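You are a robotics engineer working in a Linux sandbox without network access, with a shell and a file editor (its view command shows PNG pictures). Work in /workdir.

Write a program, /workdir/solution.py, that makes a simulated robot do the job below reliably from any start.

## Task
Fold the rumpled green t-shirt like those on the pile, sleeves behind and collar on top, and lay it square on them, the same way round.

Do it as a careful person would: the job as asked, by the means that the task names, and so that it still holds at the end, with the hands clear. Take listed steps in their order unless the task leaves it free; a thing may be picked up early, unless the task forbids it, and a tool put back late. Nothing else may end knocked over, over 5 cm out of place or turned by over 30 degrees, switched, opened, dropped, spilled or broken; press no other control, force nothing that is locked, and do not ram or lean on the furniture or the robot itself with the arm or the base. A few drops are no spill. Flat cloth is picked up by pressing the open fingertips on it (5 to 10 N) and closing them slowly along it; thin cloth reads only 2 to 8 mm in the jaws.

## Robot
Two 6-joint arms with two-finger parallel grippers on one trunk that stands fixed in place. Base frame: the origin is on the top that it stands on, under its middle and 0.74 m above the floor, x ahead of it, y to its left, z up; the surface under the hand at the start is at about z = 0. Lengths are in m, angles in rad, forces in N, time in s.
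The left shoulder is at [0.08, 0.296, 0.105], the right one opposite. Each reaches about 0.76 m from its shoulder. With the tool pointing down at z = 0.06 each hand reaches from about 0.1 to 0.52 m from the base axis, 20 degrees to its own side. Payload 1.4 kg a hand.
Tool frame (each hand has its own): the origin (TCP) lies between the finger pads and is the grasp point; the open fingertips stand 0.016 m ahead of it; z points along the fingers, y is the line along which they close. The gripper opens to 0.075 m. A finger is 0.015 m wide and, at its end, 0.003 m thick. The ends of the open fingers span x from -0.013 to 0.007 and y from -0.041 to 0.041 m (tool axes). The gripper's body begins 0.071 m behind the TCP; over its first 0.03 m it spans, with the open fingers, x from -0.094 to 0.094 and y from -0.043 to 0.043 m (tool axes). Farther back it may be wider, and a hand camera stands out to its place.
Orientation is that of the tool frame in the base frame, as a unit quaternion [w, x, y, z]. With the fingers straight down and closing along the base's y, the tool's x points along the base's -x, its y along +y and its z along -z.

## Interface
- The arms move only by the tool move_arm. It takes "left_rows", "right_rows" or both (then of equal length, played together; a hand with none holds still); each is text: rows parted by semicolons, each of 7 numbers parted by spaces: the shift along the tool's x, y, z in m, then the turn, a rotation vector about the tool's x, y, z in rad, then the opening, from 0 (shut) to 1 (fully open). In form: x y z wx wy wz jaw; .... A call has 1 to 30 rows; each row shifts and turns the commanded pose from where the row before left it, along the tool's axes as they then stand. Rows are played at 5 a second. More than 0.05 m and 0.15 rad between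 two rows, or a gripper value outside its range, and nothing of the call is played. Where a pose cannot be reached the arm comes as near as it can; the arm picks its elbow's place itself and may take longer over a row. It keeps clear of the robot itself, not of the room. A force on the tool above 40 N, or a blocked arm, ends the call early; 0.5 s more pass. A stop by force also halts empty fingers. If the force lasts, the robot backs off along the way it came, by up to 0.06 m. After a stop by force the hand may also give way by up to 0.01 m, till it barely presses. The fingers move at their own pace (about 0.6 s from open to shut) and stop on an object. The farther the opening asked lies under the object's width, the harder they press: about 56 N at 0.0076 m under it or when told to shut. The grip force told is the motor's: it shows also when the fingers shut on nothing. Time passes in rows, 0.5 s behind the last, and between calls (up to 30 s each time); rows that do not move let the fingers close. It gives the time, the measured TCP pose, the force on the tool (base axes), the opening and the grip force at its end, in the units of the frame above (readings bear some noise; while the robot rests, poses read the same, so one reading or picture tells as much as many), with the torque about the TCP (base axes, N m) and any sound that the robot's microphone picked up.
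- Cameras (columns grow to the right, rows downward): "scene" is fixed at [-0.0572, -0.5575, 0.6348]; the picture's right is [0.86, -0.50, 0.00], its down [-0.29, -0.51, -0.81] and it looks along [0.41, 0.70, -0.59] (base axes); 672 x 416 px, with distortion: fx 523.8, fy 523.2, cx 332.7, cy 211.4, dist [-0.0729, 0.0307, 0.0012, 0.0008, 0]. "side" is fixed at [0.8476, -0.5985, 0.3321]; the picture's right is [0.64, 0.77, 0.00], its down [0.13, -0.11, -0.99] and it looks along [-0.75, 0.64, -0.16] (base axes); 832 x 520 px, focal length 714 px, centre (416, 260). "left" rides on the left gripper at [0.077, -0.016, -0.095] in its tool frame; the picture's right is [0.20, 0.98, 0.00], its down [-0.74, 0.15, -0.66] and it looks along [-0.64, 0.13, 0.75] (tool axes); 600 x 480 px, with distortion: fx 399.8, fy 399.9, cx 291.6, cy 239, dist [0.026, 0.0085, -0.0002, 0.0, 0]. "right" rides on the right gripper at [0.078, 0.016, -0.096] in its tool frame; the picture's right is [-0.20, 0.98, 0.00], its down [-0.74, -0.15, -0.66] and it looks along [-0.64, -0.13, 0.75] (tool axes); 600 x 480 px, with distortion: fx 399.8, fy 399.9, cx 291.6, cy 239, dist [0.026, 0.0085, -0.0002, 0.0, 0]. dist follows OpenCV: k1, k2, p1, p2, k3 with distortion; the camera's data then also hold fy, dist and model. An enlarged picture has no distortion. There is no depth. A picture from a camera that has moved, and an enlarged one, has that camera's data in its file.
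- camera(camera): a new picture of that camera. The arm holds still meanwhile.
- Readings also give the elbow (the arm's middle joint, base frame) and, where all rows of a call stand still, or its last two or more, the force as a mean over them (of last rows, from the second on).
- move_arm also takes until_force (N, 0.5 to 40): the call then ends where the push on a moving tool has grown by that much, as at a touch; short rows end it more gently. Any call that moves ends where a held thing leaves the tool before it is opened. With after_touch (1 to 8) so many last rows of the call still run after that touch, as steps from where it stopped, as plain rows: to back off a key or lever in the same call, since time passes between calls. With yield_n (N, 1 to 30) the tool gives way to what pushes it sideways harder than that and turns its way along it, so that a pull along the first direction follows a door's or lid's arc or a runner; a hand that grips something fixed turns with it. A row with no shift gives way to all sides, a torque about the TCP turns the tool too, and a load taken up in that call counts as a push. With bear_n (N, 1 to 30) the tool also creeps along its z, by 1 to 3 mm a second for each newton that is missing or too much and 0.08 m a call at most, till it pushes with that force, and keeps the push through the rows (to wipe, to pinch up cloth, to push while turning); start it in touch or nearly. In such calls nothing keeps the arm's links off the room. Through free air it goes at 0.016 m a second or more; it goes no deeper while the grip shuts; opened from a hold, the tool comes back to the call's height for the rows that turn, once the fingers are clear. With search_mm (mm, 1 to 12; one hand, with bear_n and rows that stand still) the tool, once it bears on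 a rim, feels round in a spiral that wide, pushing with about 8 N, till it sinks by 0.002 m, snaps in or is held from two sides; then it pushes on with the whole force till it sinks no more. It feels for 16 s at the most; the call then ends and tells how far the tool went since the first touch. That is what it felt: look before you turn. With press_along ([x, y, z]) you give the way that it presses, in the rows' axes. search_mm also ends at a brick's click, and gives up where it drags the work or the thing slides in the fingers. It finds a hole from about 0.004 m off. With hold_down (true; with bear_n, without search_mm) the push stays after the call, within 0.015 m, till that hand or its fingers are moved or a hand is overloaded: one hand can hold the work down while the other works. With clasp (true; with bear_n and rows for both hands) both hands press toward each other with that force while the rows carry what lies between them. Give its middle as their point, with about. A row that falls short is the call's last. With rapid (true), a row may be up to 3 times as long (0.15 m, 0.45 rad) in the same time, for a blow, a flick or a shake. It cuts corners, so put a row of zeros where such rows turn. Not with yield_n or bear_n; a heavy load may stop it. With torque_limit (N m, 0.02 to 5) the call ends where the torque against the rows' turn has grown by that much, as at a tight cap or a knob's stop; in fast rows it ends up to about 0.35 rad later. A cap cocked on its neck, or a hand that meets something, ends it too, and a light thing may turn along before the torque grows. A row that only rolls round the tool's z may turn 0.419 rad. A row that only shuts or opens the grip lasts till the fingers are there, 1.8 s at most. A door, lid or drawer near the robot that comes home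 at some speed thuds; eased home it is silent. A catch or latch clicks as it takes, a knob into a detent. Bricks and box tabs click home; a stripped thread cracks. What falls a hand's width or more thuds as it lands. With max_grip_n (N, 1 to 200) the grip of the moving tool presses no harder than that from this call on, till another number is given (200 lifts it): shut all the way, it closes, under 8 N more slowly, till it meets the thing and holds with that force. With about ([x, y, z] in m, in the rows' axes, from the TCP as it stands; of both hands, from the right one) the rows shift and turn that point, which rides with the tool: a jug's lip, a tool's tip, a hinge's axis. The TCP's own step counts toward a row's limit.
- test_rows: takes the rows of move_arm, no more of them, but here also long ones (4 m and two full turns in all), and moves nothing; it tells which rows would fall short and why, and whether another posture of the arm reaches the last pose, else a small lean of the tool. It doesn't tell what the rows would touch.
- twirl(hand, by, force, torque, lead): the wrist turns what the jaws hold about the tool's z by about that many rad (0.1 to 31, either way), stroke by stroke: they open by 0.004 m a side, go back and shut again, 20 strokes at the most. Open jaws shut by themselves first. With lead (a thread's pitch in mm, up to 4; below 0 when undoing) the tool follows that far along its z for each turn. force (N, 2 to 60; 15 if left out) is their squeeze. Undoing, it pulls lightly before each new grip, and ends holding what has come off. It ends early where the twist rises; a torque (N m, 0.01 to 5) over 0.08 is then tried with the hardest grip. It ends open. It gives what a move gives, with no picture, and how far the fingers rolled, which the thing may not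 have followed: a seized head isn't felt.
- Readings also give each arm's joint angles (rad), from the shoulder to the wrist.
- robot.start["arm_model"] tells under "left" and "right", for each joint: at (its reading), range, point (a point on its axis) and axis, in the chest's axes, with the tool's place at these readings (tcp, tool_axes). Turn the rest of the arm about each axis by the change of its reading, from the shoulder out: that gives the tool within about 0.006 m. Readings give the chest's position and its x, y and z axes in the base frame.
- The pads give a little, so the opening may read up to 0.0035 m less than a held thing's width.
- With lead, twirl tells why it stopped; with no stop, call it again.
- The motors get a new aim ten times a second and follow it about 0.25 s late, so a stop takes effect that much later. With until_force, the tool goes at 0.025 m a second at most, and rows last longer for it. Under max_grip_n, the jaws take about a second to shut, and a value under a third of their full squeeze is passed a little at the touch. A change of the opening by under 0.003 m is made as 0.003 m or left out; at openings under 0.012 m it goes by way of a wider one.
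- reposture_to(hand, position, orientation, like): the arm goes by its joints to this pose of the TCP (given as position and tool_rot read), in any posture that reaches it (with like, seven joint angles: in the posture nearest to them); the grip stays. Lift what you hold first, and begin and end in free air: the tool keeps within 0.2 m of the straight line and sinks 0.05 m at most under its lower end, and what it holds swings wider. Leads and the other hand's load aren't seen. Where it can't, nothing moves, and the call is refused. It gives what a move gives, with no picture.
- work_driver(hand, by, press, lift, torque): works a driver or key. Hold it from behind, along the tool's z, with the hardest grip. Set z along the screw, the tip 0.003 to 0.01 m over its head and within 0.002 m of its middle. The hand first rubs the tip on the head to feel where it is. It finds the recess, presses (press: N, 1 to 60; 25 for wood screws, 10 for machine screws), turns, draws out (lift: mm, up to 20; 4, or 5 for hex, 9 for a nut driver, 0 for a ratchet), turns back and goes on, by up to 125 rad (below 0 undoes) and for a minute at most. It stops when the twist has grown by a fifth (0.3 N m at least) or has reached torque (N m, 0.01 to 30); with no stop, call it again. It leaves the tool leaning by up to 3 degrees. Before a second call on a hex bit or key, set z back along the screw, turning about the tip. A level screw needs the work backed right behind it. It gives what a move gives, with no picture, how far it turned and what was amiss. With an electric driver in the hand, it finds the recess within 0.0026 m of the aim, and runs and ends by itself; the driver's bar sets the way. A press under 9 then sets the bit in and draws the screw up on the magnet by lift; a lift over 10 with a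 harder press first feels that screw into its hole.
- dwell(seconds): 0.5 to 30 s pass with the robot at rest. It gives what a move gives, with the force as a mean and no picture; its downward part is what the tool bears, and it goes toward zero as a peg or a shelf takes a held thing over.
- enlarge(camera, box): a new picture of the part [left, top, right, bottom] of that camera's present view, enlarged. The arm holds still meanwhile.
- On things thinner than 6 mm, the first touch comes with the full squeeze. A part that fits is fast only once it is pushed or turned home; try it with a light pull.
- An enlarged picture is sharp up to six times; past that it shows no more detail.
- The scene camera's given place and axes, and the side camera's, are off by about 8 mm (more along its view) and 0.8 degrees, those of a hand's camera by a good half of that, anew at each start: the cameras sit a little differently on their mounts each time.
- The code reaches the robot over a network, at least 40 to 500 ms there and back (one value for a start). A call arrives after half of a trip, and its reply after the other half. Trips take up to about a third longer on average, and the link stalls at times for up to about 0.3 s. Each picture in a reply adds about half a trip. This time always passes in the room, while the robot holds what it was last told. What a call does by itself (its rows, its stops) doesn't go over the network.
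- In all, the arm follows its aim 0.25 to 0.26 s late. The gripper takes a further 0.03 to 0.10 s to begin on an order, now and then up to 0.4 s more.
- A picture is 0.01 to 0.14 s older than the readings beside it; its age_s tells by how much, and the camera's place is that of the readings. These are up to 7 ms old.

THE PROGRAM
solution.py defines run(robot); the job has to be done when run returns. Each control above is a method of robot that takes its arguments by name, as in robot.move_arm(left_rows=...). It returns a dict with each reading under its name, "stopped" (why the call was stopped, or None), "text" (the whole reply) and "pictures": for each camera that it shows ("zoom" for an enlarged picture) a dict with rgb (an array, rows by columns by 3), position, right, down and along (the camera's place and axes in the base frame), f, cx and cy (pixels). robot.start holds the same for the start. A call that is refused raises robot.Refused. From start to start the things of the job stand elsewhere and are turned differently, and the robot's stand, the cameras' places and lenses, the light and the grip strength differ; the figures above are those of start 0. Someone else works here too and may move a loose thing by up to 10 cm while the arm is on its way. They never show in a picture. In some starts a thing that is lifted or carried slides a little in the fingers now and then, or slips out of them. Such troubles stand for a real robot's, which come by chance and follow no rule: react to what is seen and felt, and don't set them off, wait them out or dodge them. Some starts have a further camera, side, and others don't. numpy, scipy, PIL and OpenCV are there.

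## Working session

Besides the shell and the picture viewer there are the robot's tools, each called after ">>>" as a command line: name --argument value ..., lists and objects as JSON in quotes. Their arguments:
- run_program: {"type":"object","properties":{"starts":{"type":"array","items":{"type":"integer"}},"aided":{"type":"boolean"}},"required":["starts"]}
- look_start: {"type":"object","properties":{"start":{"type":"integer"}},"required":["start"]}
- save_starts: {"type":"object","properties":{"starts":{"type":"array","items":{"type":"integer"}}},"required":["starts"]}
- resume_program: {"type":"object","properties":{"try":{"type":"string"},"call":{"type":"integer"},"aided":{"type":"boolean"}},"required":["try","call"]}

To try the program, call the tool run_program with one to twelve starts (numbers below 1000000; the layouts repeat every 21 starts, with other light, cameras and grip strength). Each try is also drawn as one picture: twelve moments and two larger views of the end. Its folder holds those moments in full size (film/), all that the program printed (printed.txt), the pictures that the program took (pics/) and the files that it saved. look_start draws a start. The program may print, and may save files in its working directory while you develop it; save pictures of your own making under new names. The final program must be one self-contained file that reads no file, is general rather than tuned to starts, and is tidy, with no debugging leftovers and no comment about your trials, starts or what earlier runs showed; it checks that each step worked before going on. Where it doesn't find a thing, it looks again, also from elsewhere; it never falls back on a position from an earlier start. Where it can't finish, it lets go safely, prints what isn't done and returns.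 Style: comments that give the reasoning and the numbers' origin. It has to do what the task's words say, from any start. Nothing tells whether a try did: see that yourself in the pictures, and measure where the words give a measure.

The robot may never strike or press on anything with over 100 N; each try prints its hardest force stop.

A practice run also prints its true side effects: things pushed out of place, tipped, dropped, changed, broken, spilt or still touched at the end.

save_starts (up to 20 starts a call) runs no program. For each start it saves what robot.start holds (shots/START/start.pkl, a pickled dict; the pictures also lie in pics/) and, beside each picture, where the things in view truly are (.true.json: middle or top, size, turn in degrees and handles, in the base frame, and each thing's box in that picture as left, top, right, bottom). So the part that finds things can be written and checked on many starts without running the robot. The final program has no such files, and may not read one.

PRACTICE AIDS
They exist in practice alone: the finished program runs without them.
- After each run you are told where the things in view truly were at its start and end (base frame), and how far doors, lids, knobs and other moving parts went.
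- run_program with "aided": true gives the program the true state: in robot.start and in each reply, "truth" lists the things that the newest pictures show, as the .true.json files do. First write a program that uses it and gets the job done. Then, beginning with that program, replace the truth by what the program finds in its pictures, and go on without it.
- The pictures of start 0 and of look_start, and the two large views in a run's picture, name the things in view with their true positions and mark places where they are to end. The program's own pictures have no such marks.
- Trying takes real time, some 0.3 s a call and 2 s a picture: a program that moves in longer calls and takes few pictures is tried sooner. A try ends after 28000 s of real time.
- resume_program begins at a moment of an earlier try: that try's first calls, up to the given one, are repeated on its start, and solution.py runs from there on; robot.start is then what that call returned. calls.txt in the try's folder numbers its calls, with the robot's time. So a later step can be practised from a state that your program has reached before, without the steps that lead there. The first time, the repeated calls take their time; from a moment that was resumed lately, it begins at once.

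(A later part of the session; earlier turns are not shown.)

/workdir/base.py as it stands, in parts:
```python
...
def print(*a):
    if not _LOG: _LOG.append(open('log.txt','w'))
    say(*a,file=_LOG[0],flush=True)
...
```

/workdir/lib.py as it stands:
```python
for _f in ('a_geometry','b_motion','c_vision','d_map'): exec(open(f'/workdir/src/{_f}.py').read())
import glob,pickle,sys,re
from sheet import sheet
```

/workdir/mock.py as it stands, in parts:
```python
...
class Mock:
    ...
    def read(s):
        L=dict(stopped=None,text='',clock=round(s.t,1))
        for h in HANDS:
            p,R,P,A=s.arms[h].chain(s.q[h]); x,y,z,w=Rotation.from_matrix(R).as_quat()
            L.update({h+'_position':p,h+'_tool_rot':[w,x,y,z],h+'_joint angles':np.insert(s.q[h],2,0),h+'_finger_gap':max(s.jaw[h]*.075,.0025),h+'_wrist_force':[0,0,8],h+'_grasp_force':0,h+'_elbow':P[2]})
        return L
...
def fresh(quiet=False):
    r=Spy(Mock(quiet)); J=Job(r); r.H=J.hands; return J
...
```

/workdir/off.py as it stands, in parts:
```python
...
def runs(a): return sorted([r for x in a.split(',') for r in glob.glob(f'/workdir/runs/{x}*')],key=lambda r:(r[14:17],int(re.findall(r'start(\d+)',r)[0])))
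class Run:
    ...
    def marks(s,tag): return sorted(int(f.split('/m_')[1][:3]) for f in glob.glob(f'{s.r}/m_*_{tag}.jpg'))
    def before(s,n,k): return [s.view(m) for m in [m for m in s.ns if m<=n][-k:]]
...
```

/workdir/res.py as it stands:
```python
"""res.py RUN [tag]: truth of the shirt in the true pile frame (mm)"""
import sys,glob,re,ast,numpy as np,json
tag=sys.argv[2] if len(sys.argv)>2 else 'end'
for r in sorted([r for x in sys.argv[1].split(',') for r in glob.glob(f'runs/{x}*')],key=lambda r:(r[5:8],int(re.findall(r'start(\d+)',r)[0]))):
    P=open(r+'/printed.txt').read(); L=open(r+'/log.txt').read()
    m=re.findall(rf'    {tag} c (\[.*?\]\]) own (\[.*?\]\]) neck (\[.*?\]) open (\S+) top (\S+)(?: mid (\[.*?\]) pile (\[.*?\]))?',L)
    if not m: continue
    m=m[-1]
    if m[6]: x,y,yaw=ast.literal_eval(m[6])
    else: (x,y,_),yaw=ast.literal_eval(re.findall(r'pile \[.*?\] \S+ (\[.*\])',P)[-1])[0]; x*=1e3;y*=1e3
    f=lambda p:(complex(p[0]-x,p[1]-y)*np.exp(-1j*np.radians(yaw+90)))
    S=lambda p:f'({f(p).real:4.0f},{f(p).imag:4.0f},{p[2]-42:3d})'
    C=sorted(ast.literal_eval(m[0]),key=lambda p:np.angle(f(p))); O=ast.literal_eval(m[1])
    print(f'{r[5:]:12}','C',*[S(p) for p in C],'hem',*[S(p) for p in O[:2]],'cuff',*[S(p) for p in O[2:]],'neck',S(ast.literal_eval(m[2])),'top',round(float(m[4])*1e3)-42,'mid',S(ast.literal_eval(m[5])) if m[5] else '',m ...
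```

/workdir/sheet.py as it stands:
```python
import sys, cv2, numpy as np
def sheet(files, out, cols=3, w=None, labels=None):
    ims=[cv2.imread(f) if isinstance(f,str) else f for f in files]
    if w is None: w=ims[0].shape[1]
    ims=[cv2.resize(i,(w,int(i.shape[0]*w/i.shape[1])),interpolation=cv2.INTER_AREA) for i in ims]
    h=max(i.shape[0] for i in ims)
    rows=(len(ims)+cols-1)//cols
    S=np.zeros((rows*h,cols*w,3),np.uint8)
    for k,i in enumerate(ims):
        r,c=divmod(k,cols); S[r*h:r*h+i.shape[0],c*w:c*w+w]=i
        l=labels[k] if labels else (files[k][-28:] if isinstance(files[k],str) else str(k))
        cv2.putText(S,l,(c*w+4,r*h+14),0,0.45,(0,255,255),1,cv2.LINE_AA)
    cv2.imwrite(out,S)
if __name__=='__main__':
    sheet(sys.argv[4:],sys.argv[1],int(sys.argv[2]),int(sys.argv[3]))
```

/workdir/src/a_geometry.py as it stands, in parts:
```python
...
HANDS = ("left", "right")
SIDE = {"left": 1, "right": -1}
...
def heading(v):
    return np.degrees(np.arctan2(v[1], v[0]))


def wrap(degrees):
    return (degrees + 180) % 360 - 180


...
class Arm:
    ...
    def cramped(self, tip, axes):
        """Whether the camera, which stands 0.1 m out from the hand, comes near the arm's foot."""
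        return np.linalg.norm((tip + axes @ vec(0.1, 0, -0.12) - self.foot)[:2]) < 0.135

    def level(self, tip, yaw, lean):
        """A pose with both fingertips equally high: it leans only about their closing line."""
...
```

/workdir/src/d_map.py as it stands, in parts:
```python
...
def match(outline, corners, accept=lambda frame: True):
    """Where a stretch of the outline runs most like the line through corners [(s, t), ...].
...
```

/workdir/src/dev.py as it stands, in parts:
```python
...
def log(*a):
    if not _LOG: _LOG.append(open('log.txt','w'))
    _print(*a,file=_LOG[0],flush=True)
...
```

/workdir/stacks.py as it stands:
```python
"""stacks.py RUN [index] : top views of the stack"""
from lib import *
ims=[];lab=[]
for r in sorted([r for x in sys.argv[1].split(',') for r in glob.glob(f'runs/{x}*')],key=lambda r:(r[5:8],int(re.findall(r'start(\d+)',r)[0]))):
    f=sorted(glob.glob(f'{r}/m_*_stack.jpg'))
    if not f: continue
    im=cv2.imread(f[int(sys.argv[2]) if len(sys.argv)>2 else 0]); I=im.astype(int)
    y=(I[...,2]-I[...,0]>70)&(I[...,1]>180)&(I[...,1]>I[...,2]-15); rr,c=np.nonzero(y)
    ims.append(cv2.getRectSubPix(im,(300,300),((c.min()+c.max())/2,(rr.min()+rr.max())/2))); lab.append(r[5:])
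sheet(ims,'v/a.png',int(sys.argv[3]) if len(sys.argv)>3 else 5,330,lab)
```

View /workdir/v/a.png

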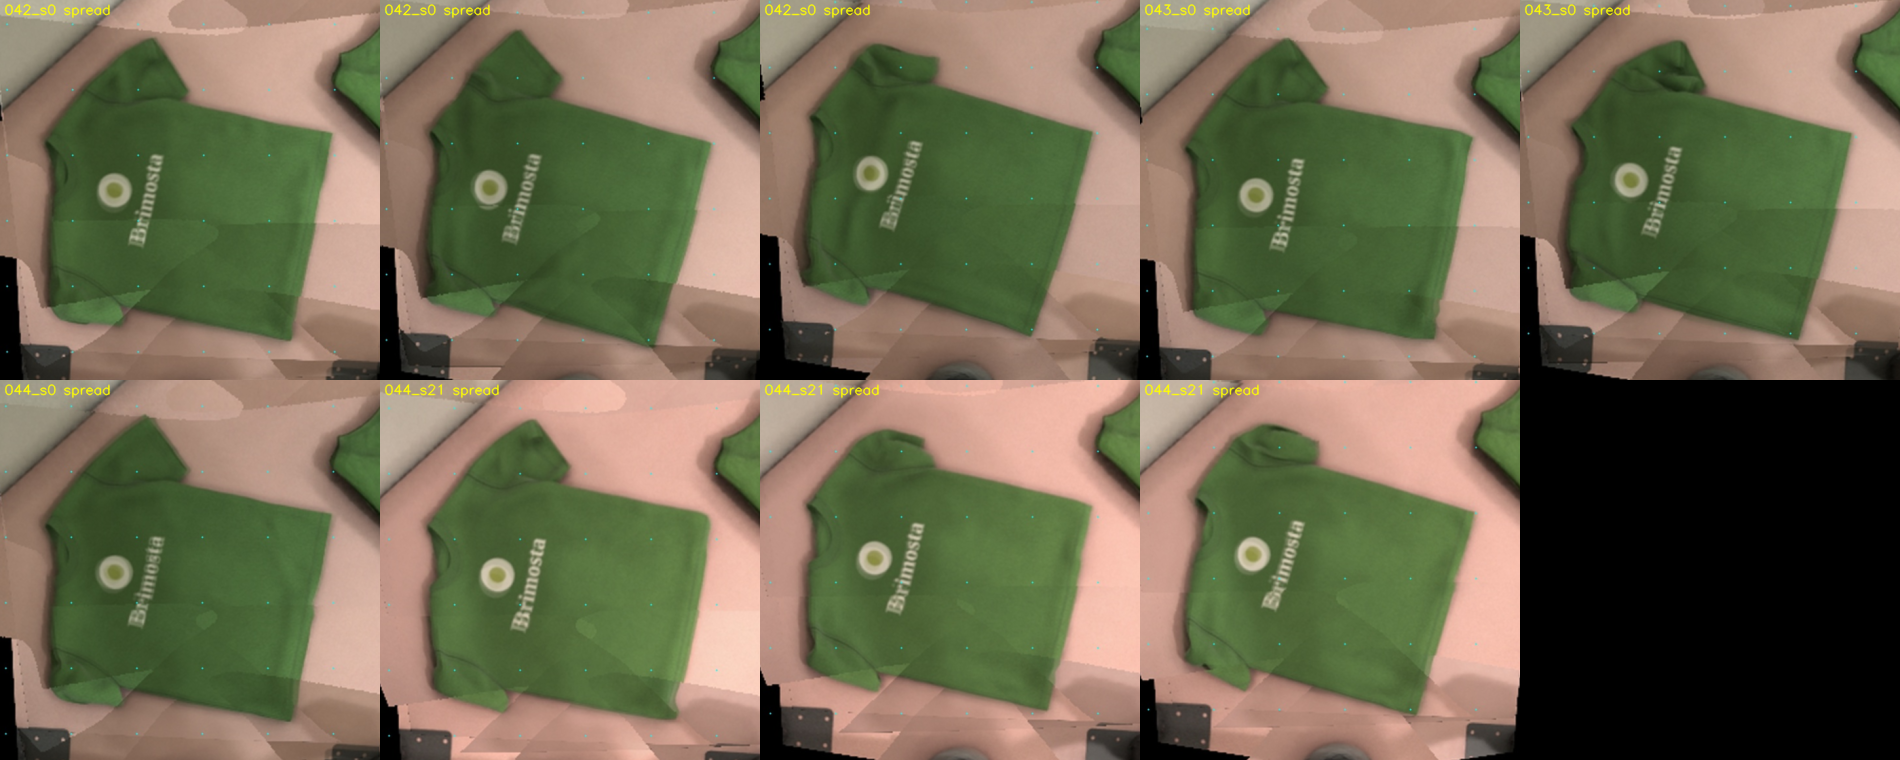

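```bash
cd /workdir; cat > t40.py <<'E'
from off import *
import lib
ims=[];lab=[]
for r in runs(sys.argv[1]):
    R=Run(r); n=R.marks('spread')[int(sys.argv[2])]
    for v in R.before(n,4):
        ims.append(np.ascontiguousarray(v.rgb[...,::-1])); lab.append(R.name)
lib.sheet(ims,'/workdir/v/a.png',4,480,lab)
E
python t40.py 044_start0,046_start0,046_start13 0
```

```text
Traceback (most recent call last):
  File "/workdir/t40.py", line 5, in <module>
    R=Run(r); n=R.marks('spread')[int(sys.argv[2])]
  File "/workdir/off.py", line 8, in __init__
    s.r=r; s.name=r.split('/')[-1]; D=pickle.load(open(sorted(glob.glob(r+'/state_*.pkl'))[0],'rb')); s.arms={}
                                                       ~~~~~~~~~~~~~~~~~~~~~~~~~~~~~~~~~~~^^^
IndexError: list index out of range
```

View /workdir/v/a.png

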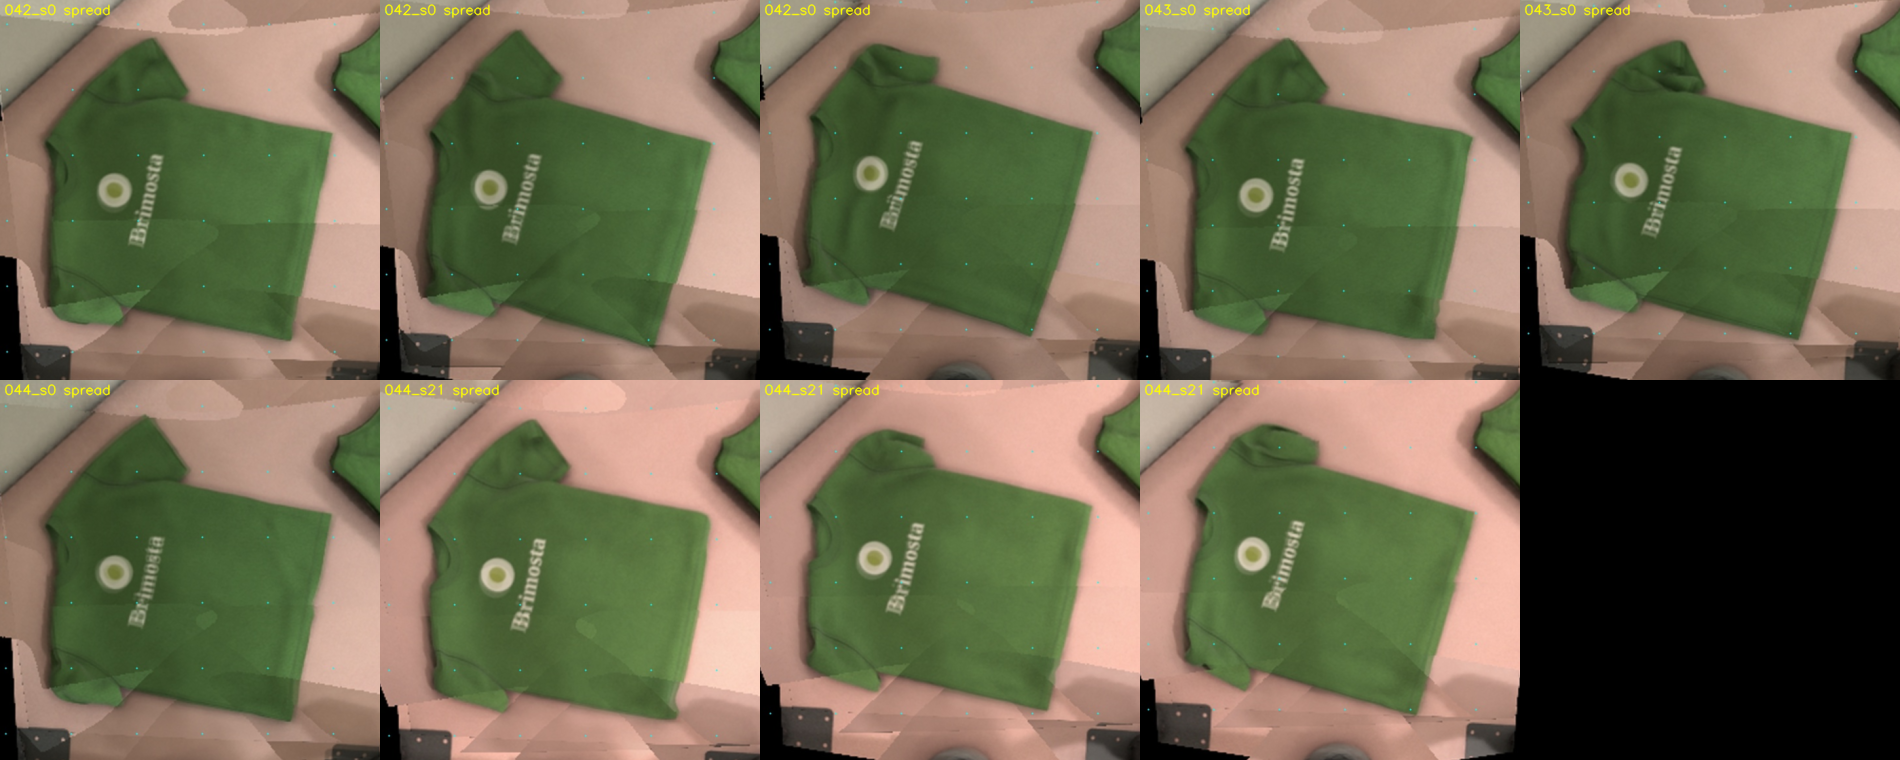

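```bash
cd /workdir; python t40.py 044_start0,044_start21,046_start18 0
```

```text
(no output)
```

View /workdir/v/a.png

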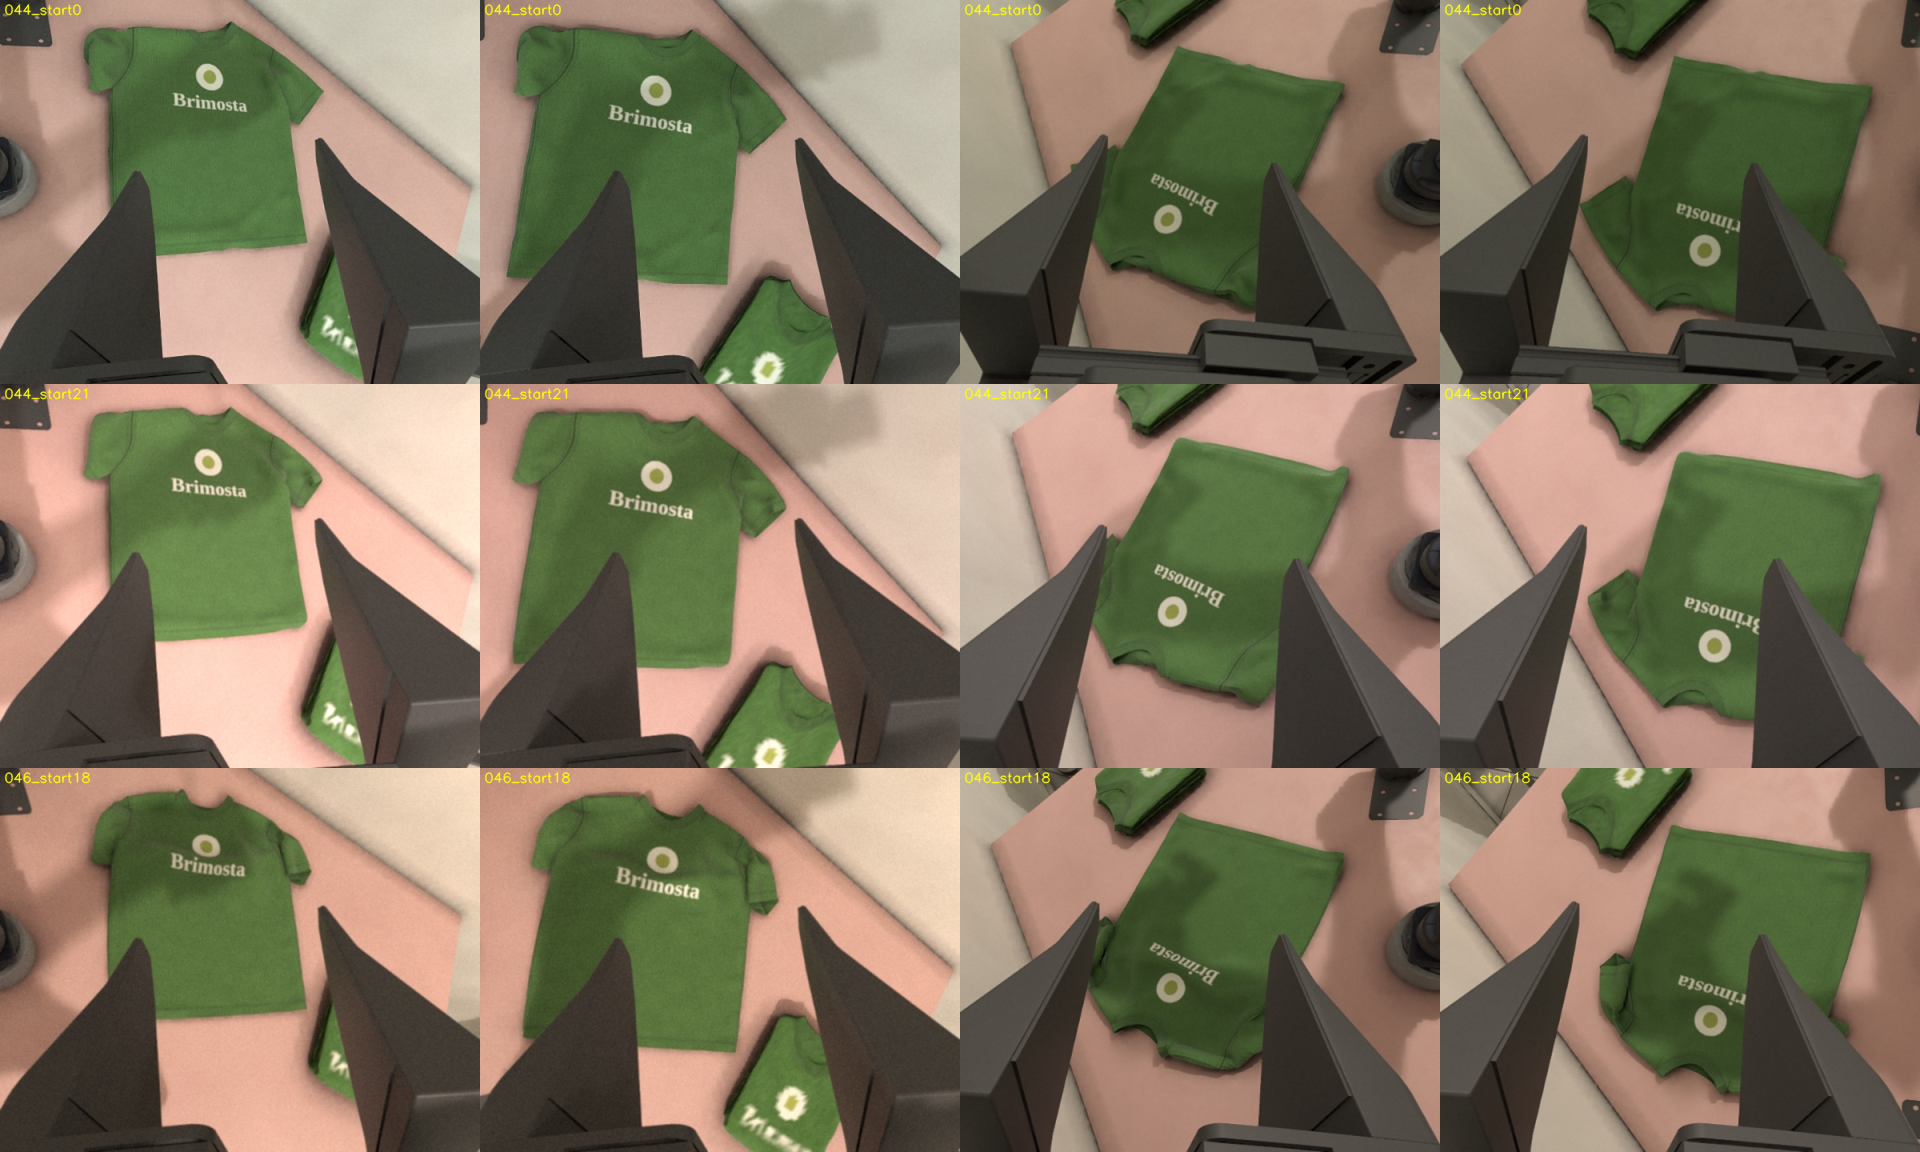

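```bash
cd /workdir; cat > t41.py <<'E'
from mock import *
import sys,glob,re,ast
J=fresh(True)
rows=[]
for r in sorted([r for x in sys.argv[1].split(',') for r in glob.glob(f'/workdir/runs/{x}*')]):
    L=open(r+'/log.txt').read().split('\n'); k=int(re.findall(r'start(\d+)',r)[0])
    try: i=next(i for i,l in enumerate(L) if l.startswith('shoulders'))
    except StopIteration: continue
    facing=wrap(float(L[i].split()[-1]))
    m=next(re.findall(r'\| l \[(.*?)\].*\| r \[(.*?)\]',l) for l in L[i:] if '| l [' in l and '| r [' in l)[0]
    P={h:np.array(x.split(),float)/1e3*[1,1,0] for h,x in zip(HANDS,m)}; Y={}
    for h,arm in J.arms.items():
        out=P[h]-arm.foot; usual=np.clip(facing-SIDE[h]*45,-90,33 if h=='left' else 120)
        for aside in (0,15,-15,30,-30,45,-45,60):
            Y[h]=heading(out) if np.linalg.norm(out)>0.5 else usual+aside
            if not arm.cramped(*arm.level(P[h],Y[h],15)): break
    g=next((l for l in L[i:] if l.startswith('gaps')),'gaps 0 0').split()[1:]
    lay=next((l for l in L[i:] if l.startswith('lay')),None)
    mm=re.match(r'lay \[.*?\] (\S+) (\S+) (\S+) (.*)',lay); R=[float(x) for x in re.findall(r'\((.*?)\)',mm[4])]
    sp=next(l for l in L[i:] if l.startswith('    spread')); O=np.array(ast.literal_eval(re.findall(r'own (\[.*?\]\])',sp)[0]))
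    rows.append((k%21,r[14:],f"facing {facing:4.0f} L {P['left'][:2].round(2)} rel yaw {Y['left']-facing:4.0f} {Y['right']-facing:4.0f} gaps {float(g[0])*1e3:.1f} {float(g[1])*1e3:.1f} miss {float(mm[2])*1e3:4.1f} reach {[round(x*1e3) for x in R]} dpeak {(R[1]-R[3])*1e3:4.0f} hemw {np.linalg.norm((O[0]-O[1])[:2]):.0f} hemz {O[0][2]},{O[1][2]} open {re.findall('open ([0-9.]+)',sp)[0]}"))
for x in sorted(rows): print(x[0],x[1].ljust(12),x[2])
E
python t41.py 042,043,044,046
```

```text
0 042_start0   facing   28 L [0.28 0.17] rel yaw  -45   45 gaps 3.2 1.9 miss  4.3 reach [377, 386, 390, 413, 404] dpeak  -27 hemw 309 hemz 13,2 open 0.91
0 043_start0   facing   28 L [0.29 0.17] rel yaw  -45   45 gaps 3.5 1.9 miss  5.1 reach [373, 378, 383, 404, 404] dpeak  -26 hemw 302 hemz 11,3 open 0.91
0 044_start0   facing   29 L [0.28 0.17] rel yaw  -45   45 gaps 3.0 1.9 miss  3.2 reach [377, 381, 386, 413, 408] dpeak  -32 hemw 310 hemz 12,2 open 0.92
0 044_start21  facing   28 L [0.29 0.17] rel yaw  -45   45 gaps 3.6 2.2 miss  7.3 reach [371, 382, 382, 397, 395] dpeak  -15 hemw 297 hemz 9,2 open 0.91
0 046_start0   facing   28 L [0.28 0.17] rel yaw  -45   45 gaps 3.5 2.2 miss  5.2 reach [368, 375, 383, 411, 400] dpeak  -36 hemw 295 hemz 6,2 open 0.9
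1 042_start1   facing   38 L [0.24 0.22] rel yaw  -15   45 gaps 2.1 3.4 miss  1.1 reach [388, 412, 401, 420, 404] dpeak   -8 hemw 299 hemz 2,10 open 0.89
1 046_start1   facing   38 L [0.24 0.22] rel yaw  -15   45 gaps 3.0 2.1 miss  3.3 reach [392, 412, 400, 407, 403] dpeak    5 hemw 312 hemz 11,2 open 0.91
2 042_start2   facing  -26 L [0.44 0.  ] rel yaw  -45   45 gaps 3.3 3.6 miss  2.1 reach [389, 399, 407, 424, 411] dpeak  -25 hemw 323 hemz 2,5 open 0.91
2 042_start23  facing  -26 L [0.44 0.  ] rel yaw  -45   45 gaps 3.1 3.4 miss  3.9 reach [388, 404, 410, 427, 405] dpeak  -23 hemw 322 hemz 2,3 open 0.94
2 044_start2   facing  -27 L [0.43 0.  ] rel yaw  -45   45 gaps 3.3 3.3 miss  2.5 reach [386, 401, 403, 421, 406] dpeak  -20 hemw 320 hemz 2,2 open 0.9
2 046_start2   facing  -26 L [0.43 0.01] rel yaw  -45   45 gaps 3.3 3.6 miss  2.8 reach [401, 426, 418, 427, 408] dpeak   -1 hemw 320 hemz 2,4 open 0.95
3 042_start3   facing  -28 L [0.41 0.04] rel yaw  -45   45 gaps 2.2 3.0 miss  1.6 reach [406, 430, 417, 428, 413] dpeak    2 hemw 314 hemz 2,13 open 0.94
3 046_start3   facing  -27 L [0.4  0.04] rel yaw  -45   45 gaps 1.9 3.7 miss  5.1 reach [403, 423, 413, 429, 412] dpeak   -6 hemw 311 hemz 3,9 open 0.94
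4 042_start4   facing   16 L [0.33 0.17] rel yaw  -45   45 gaps 2.2 2.2 miss  1.0 reach [372, 376, 376, 410, 403] dpeak  -34 hemw 311 hemz 13,2 open 0.89
4 046_start4   facing   16 L [0.33 0.17] rel yaw  -45   45 gaps 2.2 2.2 miss  5.1 reach [388, 403, 397, 414, 394] dpeak  -11 hemw 308 hemz 2,3 open 0.93
5 043_start5   facing   40 L [0.24 0.14] rel yaw  -45   45 gaps 2.2 3.5 miss  3.5 reach [390, 408, 397, 413, 400] dpeak   -5 hemw 306 hemz 2,9 open 0.92
5 044_start5   facing   40 L [0.24 0.14] rel yaw  -45   45 gaps 1.9 3.8 miss  2.8 reach [396, 413, 401, 419, 405] dpeak   -6 hemw 304 hemz 2,9 open 0.91
5 046_start5   facing   40 L [0.24 0.14] rel yaw  -45   45 gaps 3.2 2.6 miss  3.1 reach [392, 418, 409, 421, 402] dpeak   -3 hemw 323 hemz 2,3 open 0.95
6 042_start6   facing   28 L [0.34 0.17] rel yaw  -45   45 gaps 3.2 2.1 miss  2.1 reach [398, 416, 410, 408, 411] dpeak    8 hemw 301 hemz 13,3 open 0.94
7 043_start7   facing   16 L [0.31 0.17] rel yaw  -45   45 gaps 2.1 2.1 miss  1.1 reach [408, 425, 413, 421, 415] dpeak    4 hemw 323 hemz 13,3 open 0.95
7 044_start7   facing   16 L [0.31 0.17] rel yaw  -45   45 gaps 2.1 2.1 miss  2.9 reach [400, 417, 404, 424, 407] dpeak   -7 hemw 313 hemz 10,12 open 0.92
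8 042_start8   facing   45 L [0.23 0.12] rel yaw  -45   45 gaps 2.4 2.2 miss  6.7 reach [399, 414, 409, 408, 410] dpeak    6 hemw 300 hemz 13,10 open 0.93
9 042_start9   facing  -19 L [ 0.36 -0.02] rel yaw  -45   75 gaps 3.4 2.2 miss 12.4 reach [365, 387, 406, 384, 392] dpeak    3 hemw 263 hemz 5,9 open 0.88
9 046_start9   facing  -19 L [ 0.36 -0.02] rel yaw  -45   75 gaps 3.1 2.4 miss  3.4 reach [380, 390, 398, 405, 404] dpeak  -15 hemw 317 hemz 14,2 open 0.92
10 042_start10  facing  -11 L [0.42 0.13] rel yaw  -45   45 gaps 3.1 2.0 miss  2.7 reach [388, 400, 401, 418, 406] dpeak  -18 hemw 303 hemz 13,2 open 0.92
10 046_start10  facing  -11 L [0.42 0.13] rel yaw  -45   45 gaps 2.7 2.0 miss  1.5 reach [395, 403, 403, 424, 410] dpeak  -21 hemw 310 hemz 11,2 open 0.92
11 043_start11  facing   40 L [0.28 0.07] rel yaw  -45   45 gaps 1.8 3.5 miss  6.2 reach [395, 400, 403, 411, 399] dpeak  -11 hemw 309 hemz 2,12 open 0.91
11 044_start11  facing   40 L [0.28 0.07] rel yaw  -45   45 gaps 1.8 2.1 miss  3.2 reach [381, 401, 394, 416, 399] dpeak  -15 hemw 309 hemz 2,12 open 0.88
11 046_start11  facing   40 L [0.28 0.07] rel yaw  -45   45 gaps 2.1 2.1 miss  1.1 reach [397, 414, 400, 420, 402] dpeak   -6 hemw 321 hemz 2,13 open 0.92
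12 042_start12  facing   47 L [0.21 0.1 ] rel yaw  -45   45 gaps 3.5 2.1 miss  1.4 reach [412, 431, 417, 424, 411] dpeak    7 hemw 317 hemz 10,2 open 0.95
12 044_start12  facing   47 L [0.21 0.1 ] rel yaw  -45   45 gaps 3.7 1.9 miss  3.2 reach [400, 421, 416, 415, 409] dpeak    6 hemw 304 hemz 13,2 open 0.95
13 043_start13  facing   38 L [0.24 0.1 ] rel yaw  -45   45 gaps 1.8 3.6 miss  5.6 reach [402, 421, 413, 420, 413] dpeak    1 hemw 281 hemz 2,7 open 0.92
13 044_start13  facing   38 L [0.24 0.1 ] rel yaw  -45   45 gaps 2.9 2.2 miss  6.3 reach [400, 406, 405, 413, 395] dpeak   -7 hemw 295 hemz 3,4 open 0.93
13 046_start13  facing   38 L [0.24 0.1 ] rel yaw  -45   45 gaps 2.2 2.2 miss  1.7 reach [397, 413, 400, 418, 403] dpeak   -5 hemw 314 hemz 14,12 open 0.9
14 043_start14  facing   16 L [0.31 0.2 ] rel yaw  -45   45 gaps 2.1 3.6 miss  3.1 reach [401, 420, 413, 428, 413] dpeak   -8 hemw 303 hemz 2,6 open 0.93
14 044_start14  facing   16 L [0.31 0.2 ] rel yaw  -45   45 gaps 3.4 2.1 miss  1.1 reach [398, 406, 406, 425, 412] dpeak  -19 hemw 313 hemz 12,4 open 0.94
15 043_start15  facing   32 L [0.28 0.18] rel yaw  -45   45 gaps 3.2 3.4 miss  4.3 reach [389, 411, 410, 414, 399] dpeak   -3 hemw 310 hemz 2,2 open 0.94
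16 043_start16  facing  -29 L [0.44 0.06] rel yaw  -45   45 gaps 2.3 3.5 miss  2.6 reach [407, 429, 418, 429, 412] dpeak    0 hemw 318 hemz 3,13 open 0.94
16 044_start16  facing  -30 L [0.44 0.06] rel yaw  -45   45 gaps 2.3 3.1 miss  2.2 reach [406, 428, 418, 429, 416] dpeak   -1 hemw 313 hemz 2,13 open 0.93
17 042_start17  facing   -1 L [ 0.38 -0.05] rel yaw  -45   45 gaps 3.1 3.1 miss  2.8 reach [384, 397, 400, 424, 403] dpeak  -27 hemw 324 hemz 2,10 open 0.94
17 043_start17  facing   -1 L [ 0.38 -0.05] rel yaw  -45   45 gaps 3.1 2.0 miss  3.9 reach [378, 387, 392, 419, 401] dpeak  -32 hemw 313 hemz 21,3 open 0.9
17 046_start17  facing   -2 L [ 0.38 -0.05] rel yaw  -45   45 gaps 3.1 3.5 miss  3.6 reach [389, 397, 401, 419, 399] dpeak  -22 hemw 322 hemz 2,3 open 0.92
18 044_start18  facing   36 L [0.22 0.12] rel yaw  -45   45 gaps 2.4 2.2 miss  4.0 reach [396, 418, 407, 413, 404] dpeak    5 hemw 317 hemz 12,4 open 0.95
18 044_start39  facing   36 L [0.22 0.11] rel yaw  -45   45 gaps 2.2 3.6 miss  4.7 reach [390, 413, 406, 415, 396] dpeak   -2 hemw 323 hemz 2,2 open 0.95
18 046_start18  facing   36 L [0.22 0.11] rel yaw  -45   45 gaps 2.2 2.2 miss  3.9 reach [376, 381, 370, 396, 384] dpeak  -15 hemw 305 hemz 5,10 open 0.86
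19 043_start19  facing   -3 L [0.4  0.16] rel yaw  -45   45 gaps 3.1 3.6 miss  1.6 reach [395, 414, 416, 428, 403] dpeak  -14 hemw 318 hemz 2,2 open 0.94
20 043_start20  facing   31 L [0.27 0.19] rel yaw  -30   45 gaps 2.9 2.0 miss  4.7 reach [403, 420, 410, 416, 409] dpeak    4 hemw 311 hemz 11,5 open 0.94
```

```bash
cd /workdir; cat > t42.py <<'E'
import sys,glob,re,numpy as np
from collections import defaultdict
S=defaultdict(list)
for r in sorted([r for x in sys.argv[1].split(',') for r in glob.glob(f'/workdir/runs/{x}*')]):
    L=open(r+'/log.txt').read().split('\n'); last={}; seq=None; kind='spread'; prev=''
    for l in L:
        if l.startswith('shoulders'): kind='spread'
        elif l.startswith('    spread'): kind='halve'
        elif l.startswith('    halve'): kind='pile'
        elif l.startswith('state') and kind=='pile': kind='sides'
        elif l.startswith('    pat'): kind='end'
        m=re.findall(r'\| ([lr]) \[(.*?)\] F\[(.*?)\]',l)
        bear="'bear_n'" in l and ' n=4 ' in l
        if seq and (not bear or m[0][0]!=seq[0]):
            h,p0,ps,f=seq; ps=np.array(ps); k=next(i for i,p in enumerate(ps) if p[2]<ps[-1][2]+3)
            S[kind,h].append((np.linalg.norm((ps[k]-p0)[:2]),np.linalg.norm((ps[-1]-ps[k])[:2]),f,r[14:])); seq=None
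        if not m: continue
        if bear:
            h=m[0][0]
            if not seq: seq=[h,last[h],[],0]
            seq[2].append(np.array(m[0][1].split(),float)); seq[3]=float(m[0][2].split()[2])
        for h,p,f in m: last[h]=np.array(p.split(),float)
for k,v in S.items():
    a=np.array([x[:3] for x in v]); print(k,len(a),'air',np.percentile(a[:,0],[10,50,90,100]).round(1),'skid',np.percentile(a[:,1],[10,50,90,100]).round(1),'Fz',np.percentile(a[:,2],[0,10,50,90]))
E
python t42.py 043,044; echo; python t42.py 046
```

```text
('spread', 'l') 43 air [0.  1.4 4.  6.3] skid [0.  1.  1.4 4.2] Fz [ 7.  8. 10. 10.]
('spread', 'r') 47 air [2.2 3.6 5.7 7.8] skid [0.  0.  6.7 8.1] Fz [1. 2. 4. 9.]
('halve', 'l') 48 air [2.2 4.5 7.5 8.9] skid [2.2 3.9 5.5 8.1] Fz [ 7.  7.  8. 10.]
('halve', 'r') 37 air [1.9 4.2 6.1 8.1] skid [1.4 2.8 5.  7.2] Fz [4. 5. 6. 8.]
('pile', 'l') 16 air [1.  1.  4.7 7.6] skid [0.  1.2 5.  5.8] Fz [ 7.   7.5  9.  10.5]
('pile', 'r') 59 air [1.  2.2 5.8 9.2] skid [0.  1.  3.7 5.8] Fz [5. 6. 7. 8.]
('end', 'r') 35 air [0.  1.  2.5 4.1] skid [0.  0.  1.  1.4] Fz [4. 5. 6. 7.]
('sides', 'l') 12 air [0.  1.7 6.3 7.6] skid [0.  0.5 1.4 1.4] Fz [ 7.  8.  9. 10.]
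('sides', 'r') 18 air [1.3 5.6 7.9 8.6] skid [1.7 3.4 4.9 5.8] Fz [6. 6. 8. 9.]

('spread', 'l') 25 air [1.2 2.2 4.  5.8] skid [0.  0.  1.2 2.2] Fz [ 8.  8.  9. 10.]
('spread', 'r') 30 air [1.9 3.6 5.7 9.2] skid [0.  0.5 5.7 9.9] Fz [1.  2.  4.  9.1]
('halve', 'l') 24 air [1.7 3.9 6.6 8.9] skid [ 2.2  5.2  7.1 10.3] Fz [ 8.  8.  9. 10.]
('halve', 'r') 15 air [1.6 2.8 5.7 7.1] skid [2.2 2.8 4.2 4.5] Fz [4. 5. 6. 7.]
('pile', 'r') 22 air [1.  2.9 5.1 5.8] skid [0.  1.  1.  1.4] Fz [5.  6.1 8.  9. ]
('sides', 'l') 15 air [0.  1.  1.8 2.2] skid [0.  1.  2.6 3.6] Fz [ 7.  8.  9. 10.]
('sides', 'r') 50 air [ 1.4  5.2 10.3 12.8] skid [0.  5.4 8.2 9.8] Fz [ 5.  6.  7. 11.]
('end', 'r') 23 air [0.  1.  1.4 4.5] skid [0.  0.  1.  1.4] Fz [5. 5. 6. 7.]
```

```bash
cd /workdir; python stacks.py 046 0 5; python res.py 046 pat
```

```text
046_start1   C (-102, -70,  5) (  89, -82, 10) (  94,  90,  8) ( -87,  95, 18) hem (  71,  -3, 11) (  59,  -6,  1) cuff (   4,  41,  1) (  15, -31, 11) neck (  97,  -4,  4) top 37 mid ( -13,   5, 12) 0.28
046_start2   C (-105, -62, 19) ( 118, -71,  6) (  91, 106, 23) (-105,  86, 15) hem (  44,  74,  5) (  76,  31,  3) cuff (  47,  30,  0) (  20,   2, 19) neck ( 116,   0,  5) top 34 mid (   2,  13, 13) 0.28
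046_start3   C (-117, -62, 11) (  90, -85,  6) ( 109,  81,  0) (-101,  85, 21) hem (  63,   9,  1) (  63,   1, 10) cuff (   5, -13,  1) (  24, -37, 18) neck ( 108,  -8,  1) top 37 mid ( -11,   2, 13) 0.28
046_start5   C (-127, -62, 27) (  96, -97,  8) ( 103,  72,  8) ( -90,  88, 28) hem (  92,  27,  1) (  43,   7,  1) cuff (   8,  30,  0) (   2, -33, 10) neck ( 105, -17,  1) top 37 mid ( -13,  -0, 11) 0.29
046_start9   C ( -90, -70,  3) (  99, -74,  0) (  98, 102, 10) (-108,  81, 13) hem (  80,  27,  6) (  57, -10,  5) cuff (  10,  50,  0) (  10,  -7,  9) neck ( 109,  23,  3) top 33 mid (  -6,  12, 12) 0.28
046_start10  C ( -78, -72, 21) ( 122, -84, -3) (  89,  99, 12) (-106,  91,  3) hem (  48,  70, 11) (  64,  43, 13) cuff (  52,  48,  1) ( -13,  -5, 17) neck ( 111,   5,  1) top 37 mid (  -4,  12, 11) 0.28
046_start11  C (-109, -73, 18) ( 103, -83, 11) ( 114,  84,  9) ( -89,  91, 19) hem (  86,  15,  1) (  68,   5,  1) cuff (  11,  24,  1) (  41, -39, 17) neck ( 113,  -6,  0) top 32 mid (  -1,   3, 12) 0.28
046_start13  C (-110, -46, 26) ( 104, -88,  8) (  99,  78, 11) (-102,  76, 14) hem (  99,  19, 11) (  80,  14,  1) cuff (  19,  22,  0) (  30, -41, 12) neck ( 107,  -9,  5) top 35 mid (  -1,  -3, 13) 0.26
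046_start17  C ( -96, -61,  1) ( 113, -57,  3) (  98,  88, 12) (-101,  92, 16) hem (  90,   8,  1) (  60,  25,  1) cuff (  13,  23,  1) (  14, -26, 12) neck ( 101,  -2,  2) top 39 mid (  -7,   6, 12) 0.26
046_start18  C (-103, -65, 25) (  93, -88,  0) ( 108,  73,  1) (-101,  72, 22) hem (  92,   7,  1) ( 100, -19,  1) cuff (   4,  -2,  0) (  27, -38, 14) neck ( 101,   1, 13) top 34 mid (  -3,  -2, 12) 0.26
```

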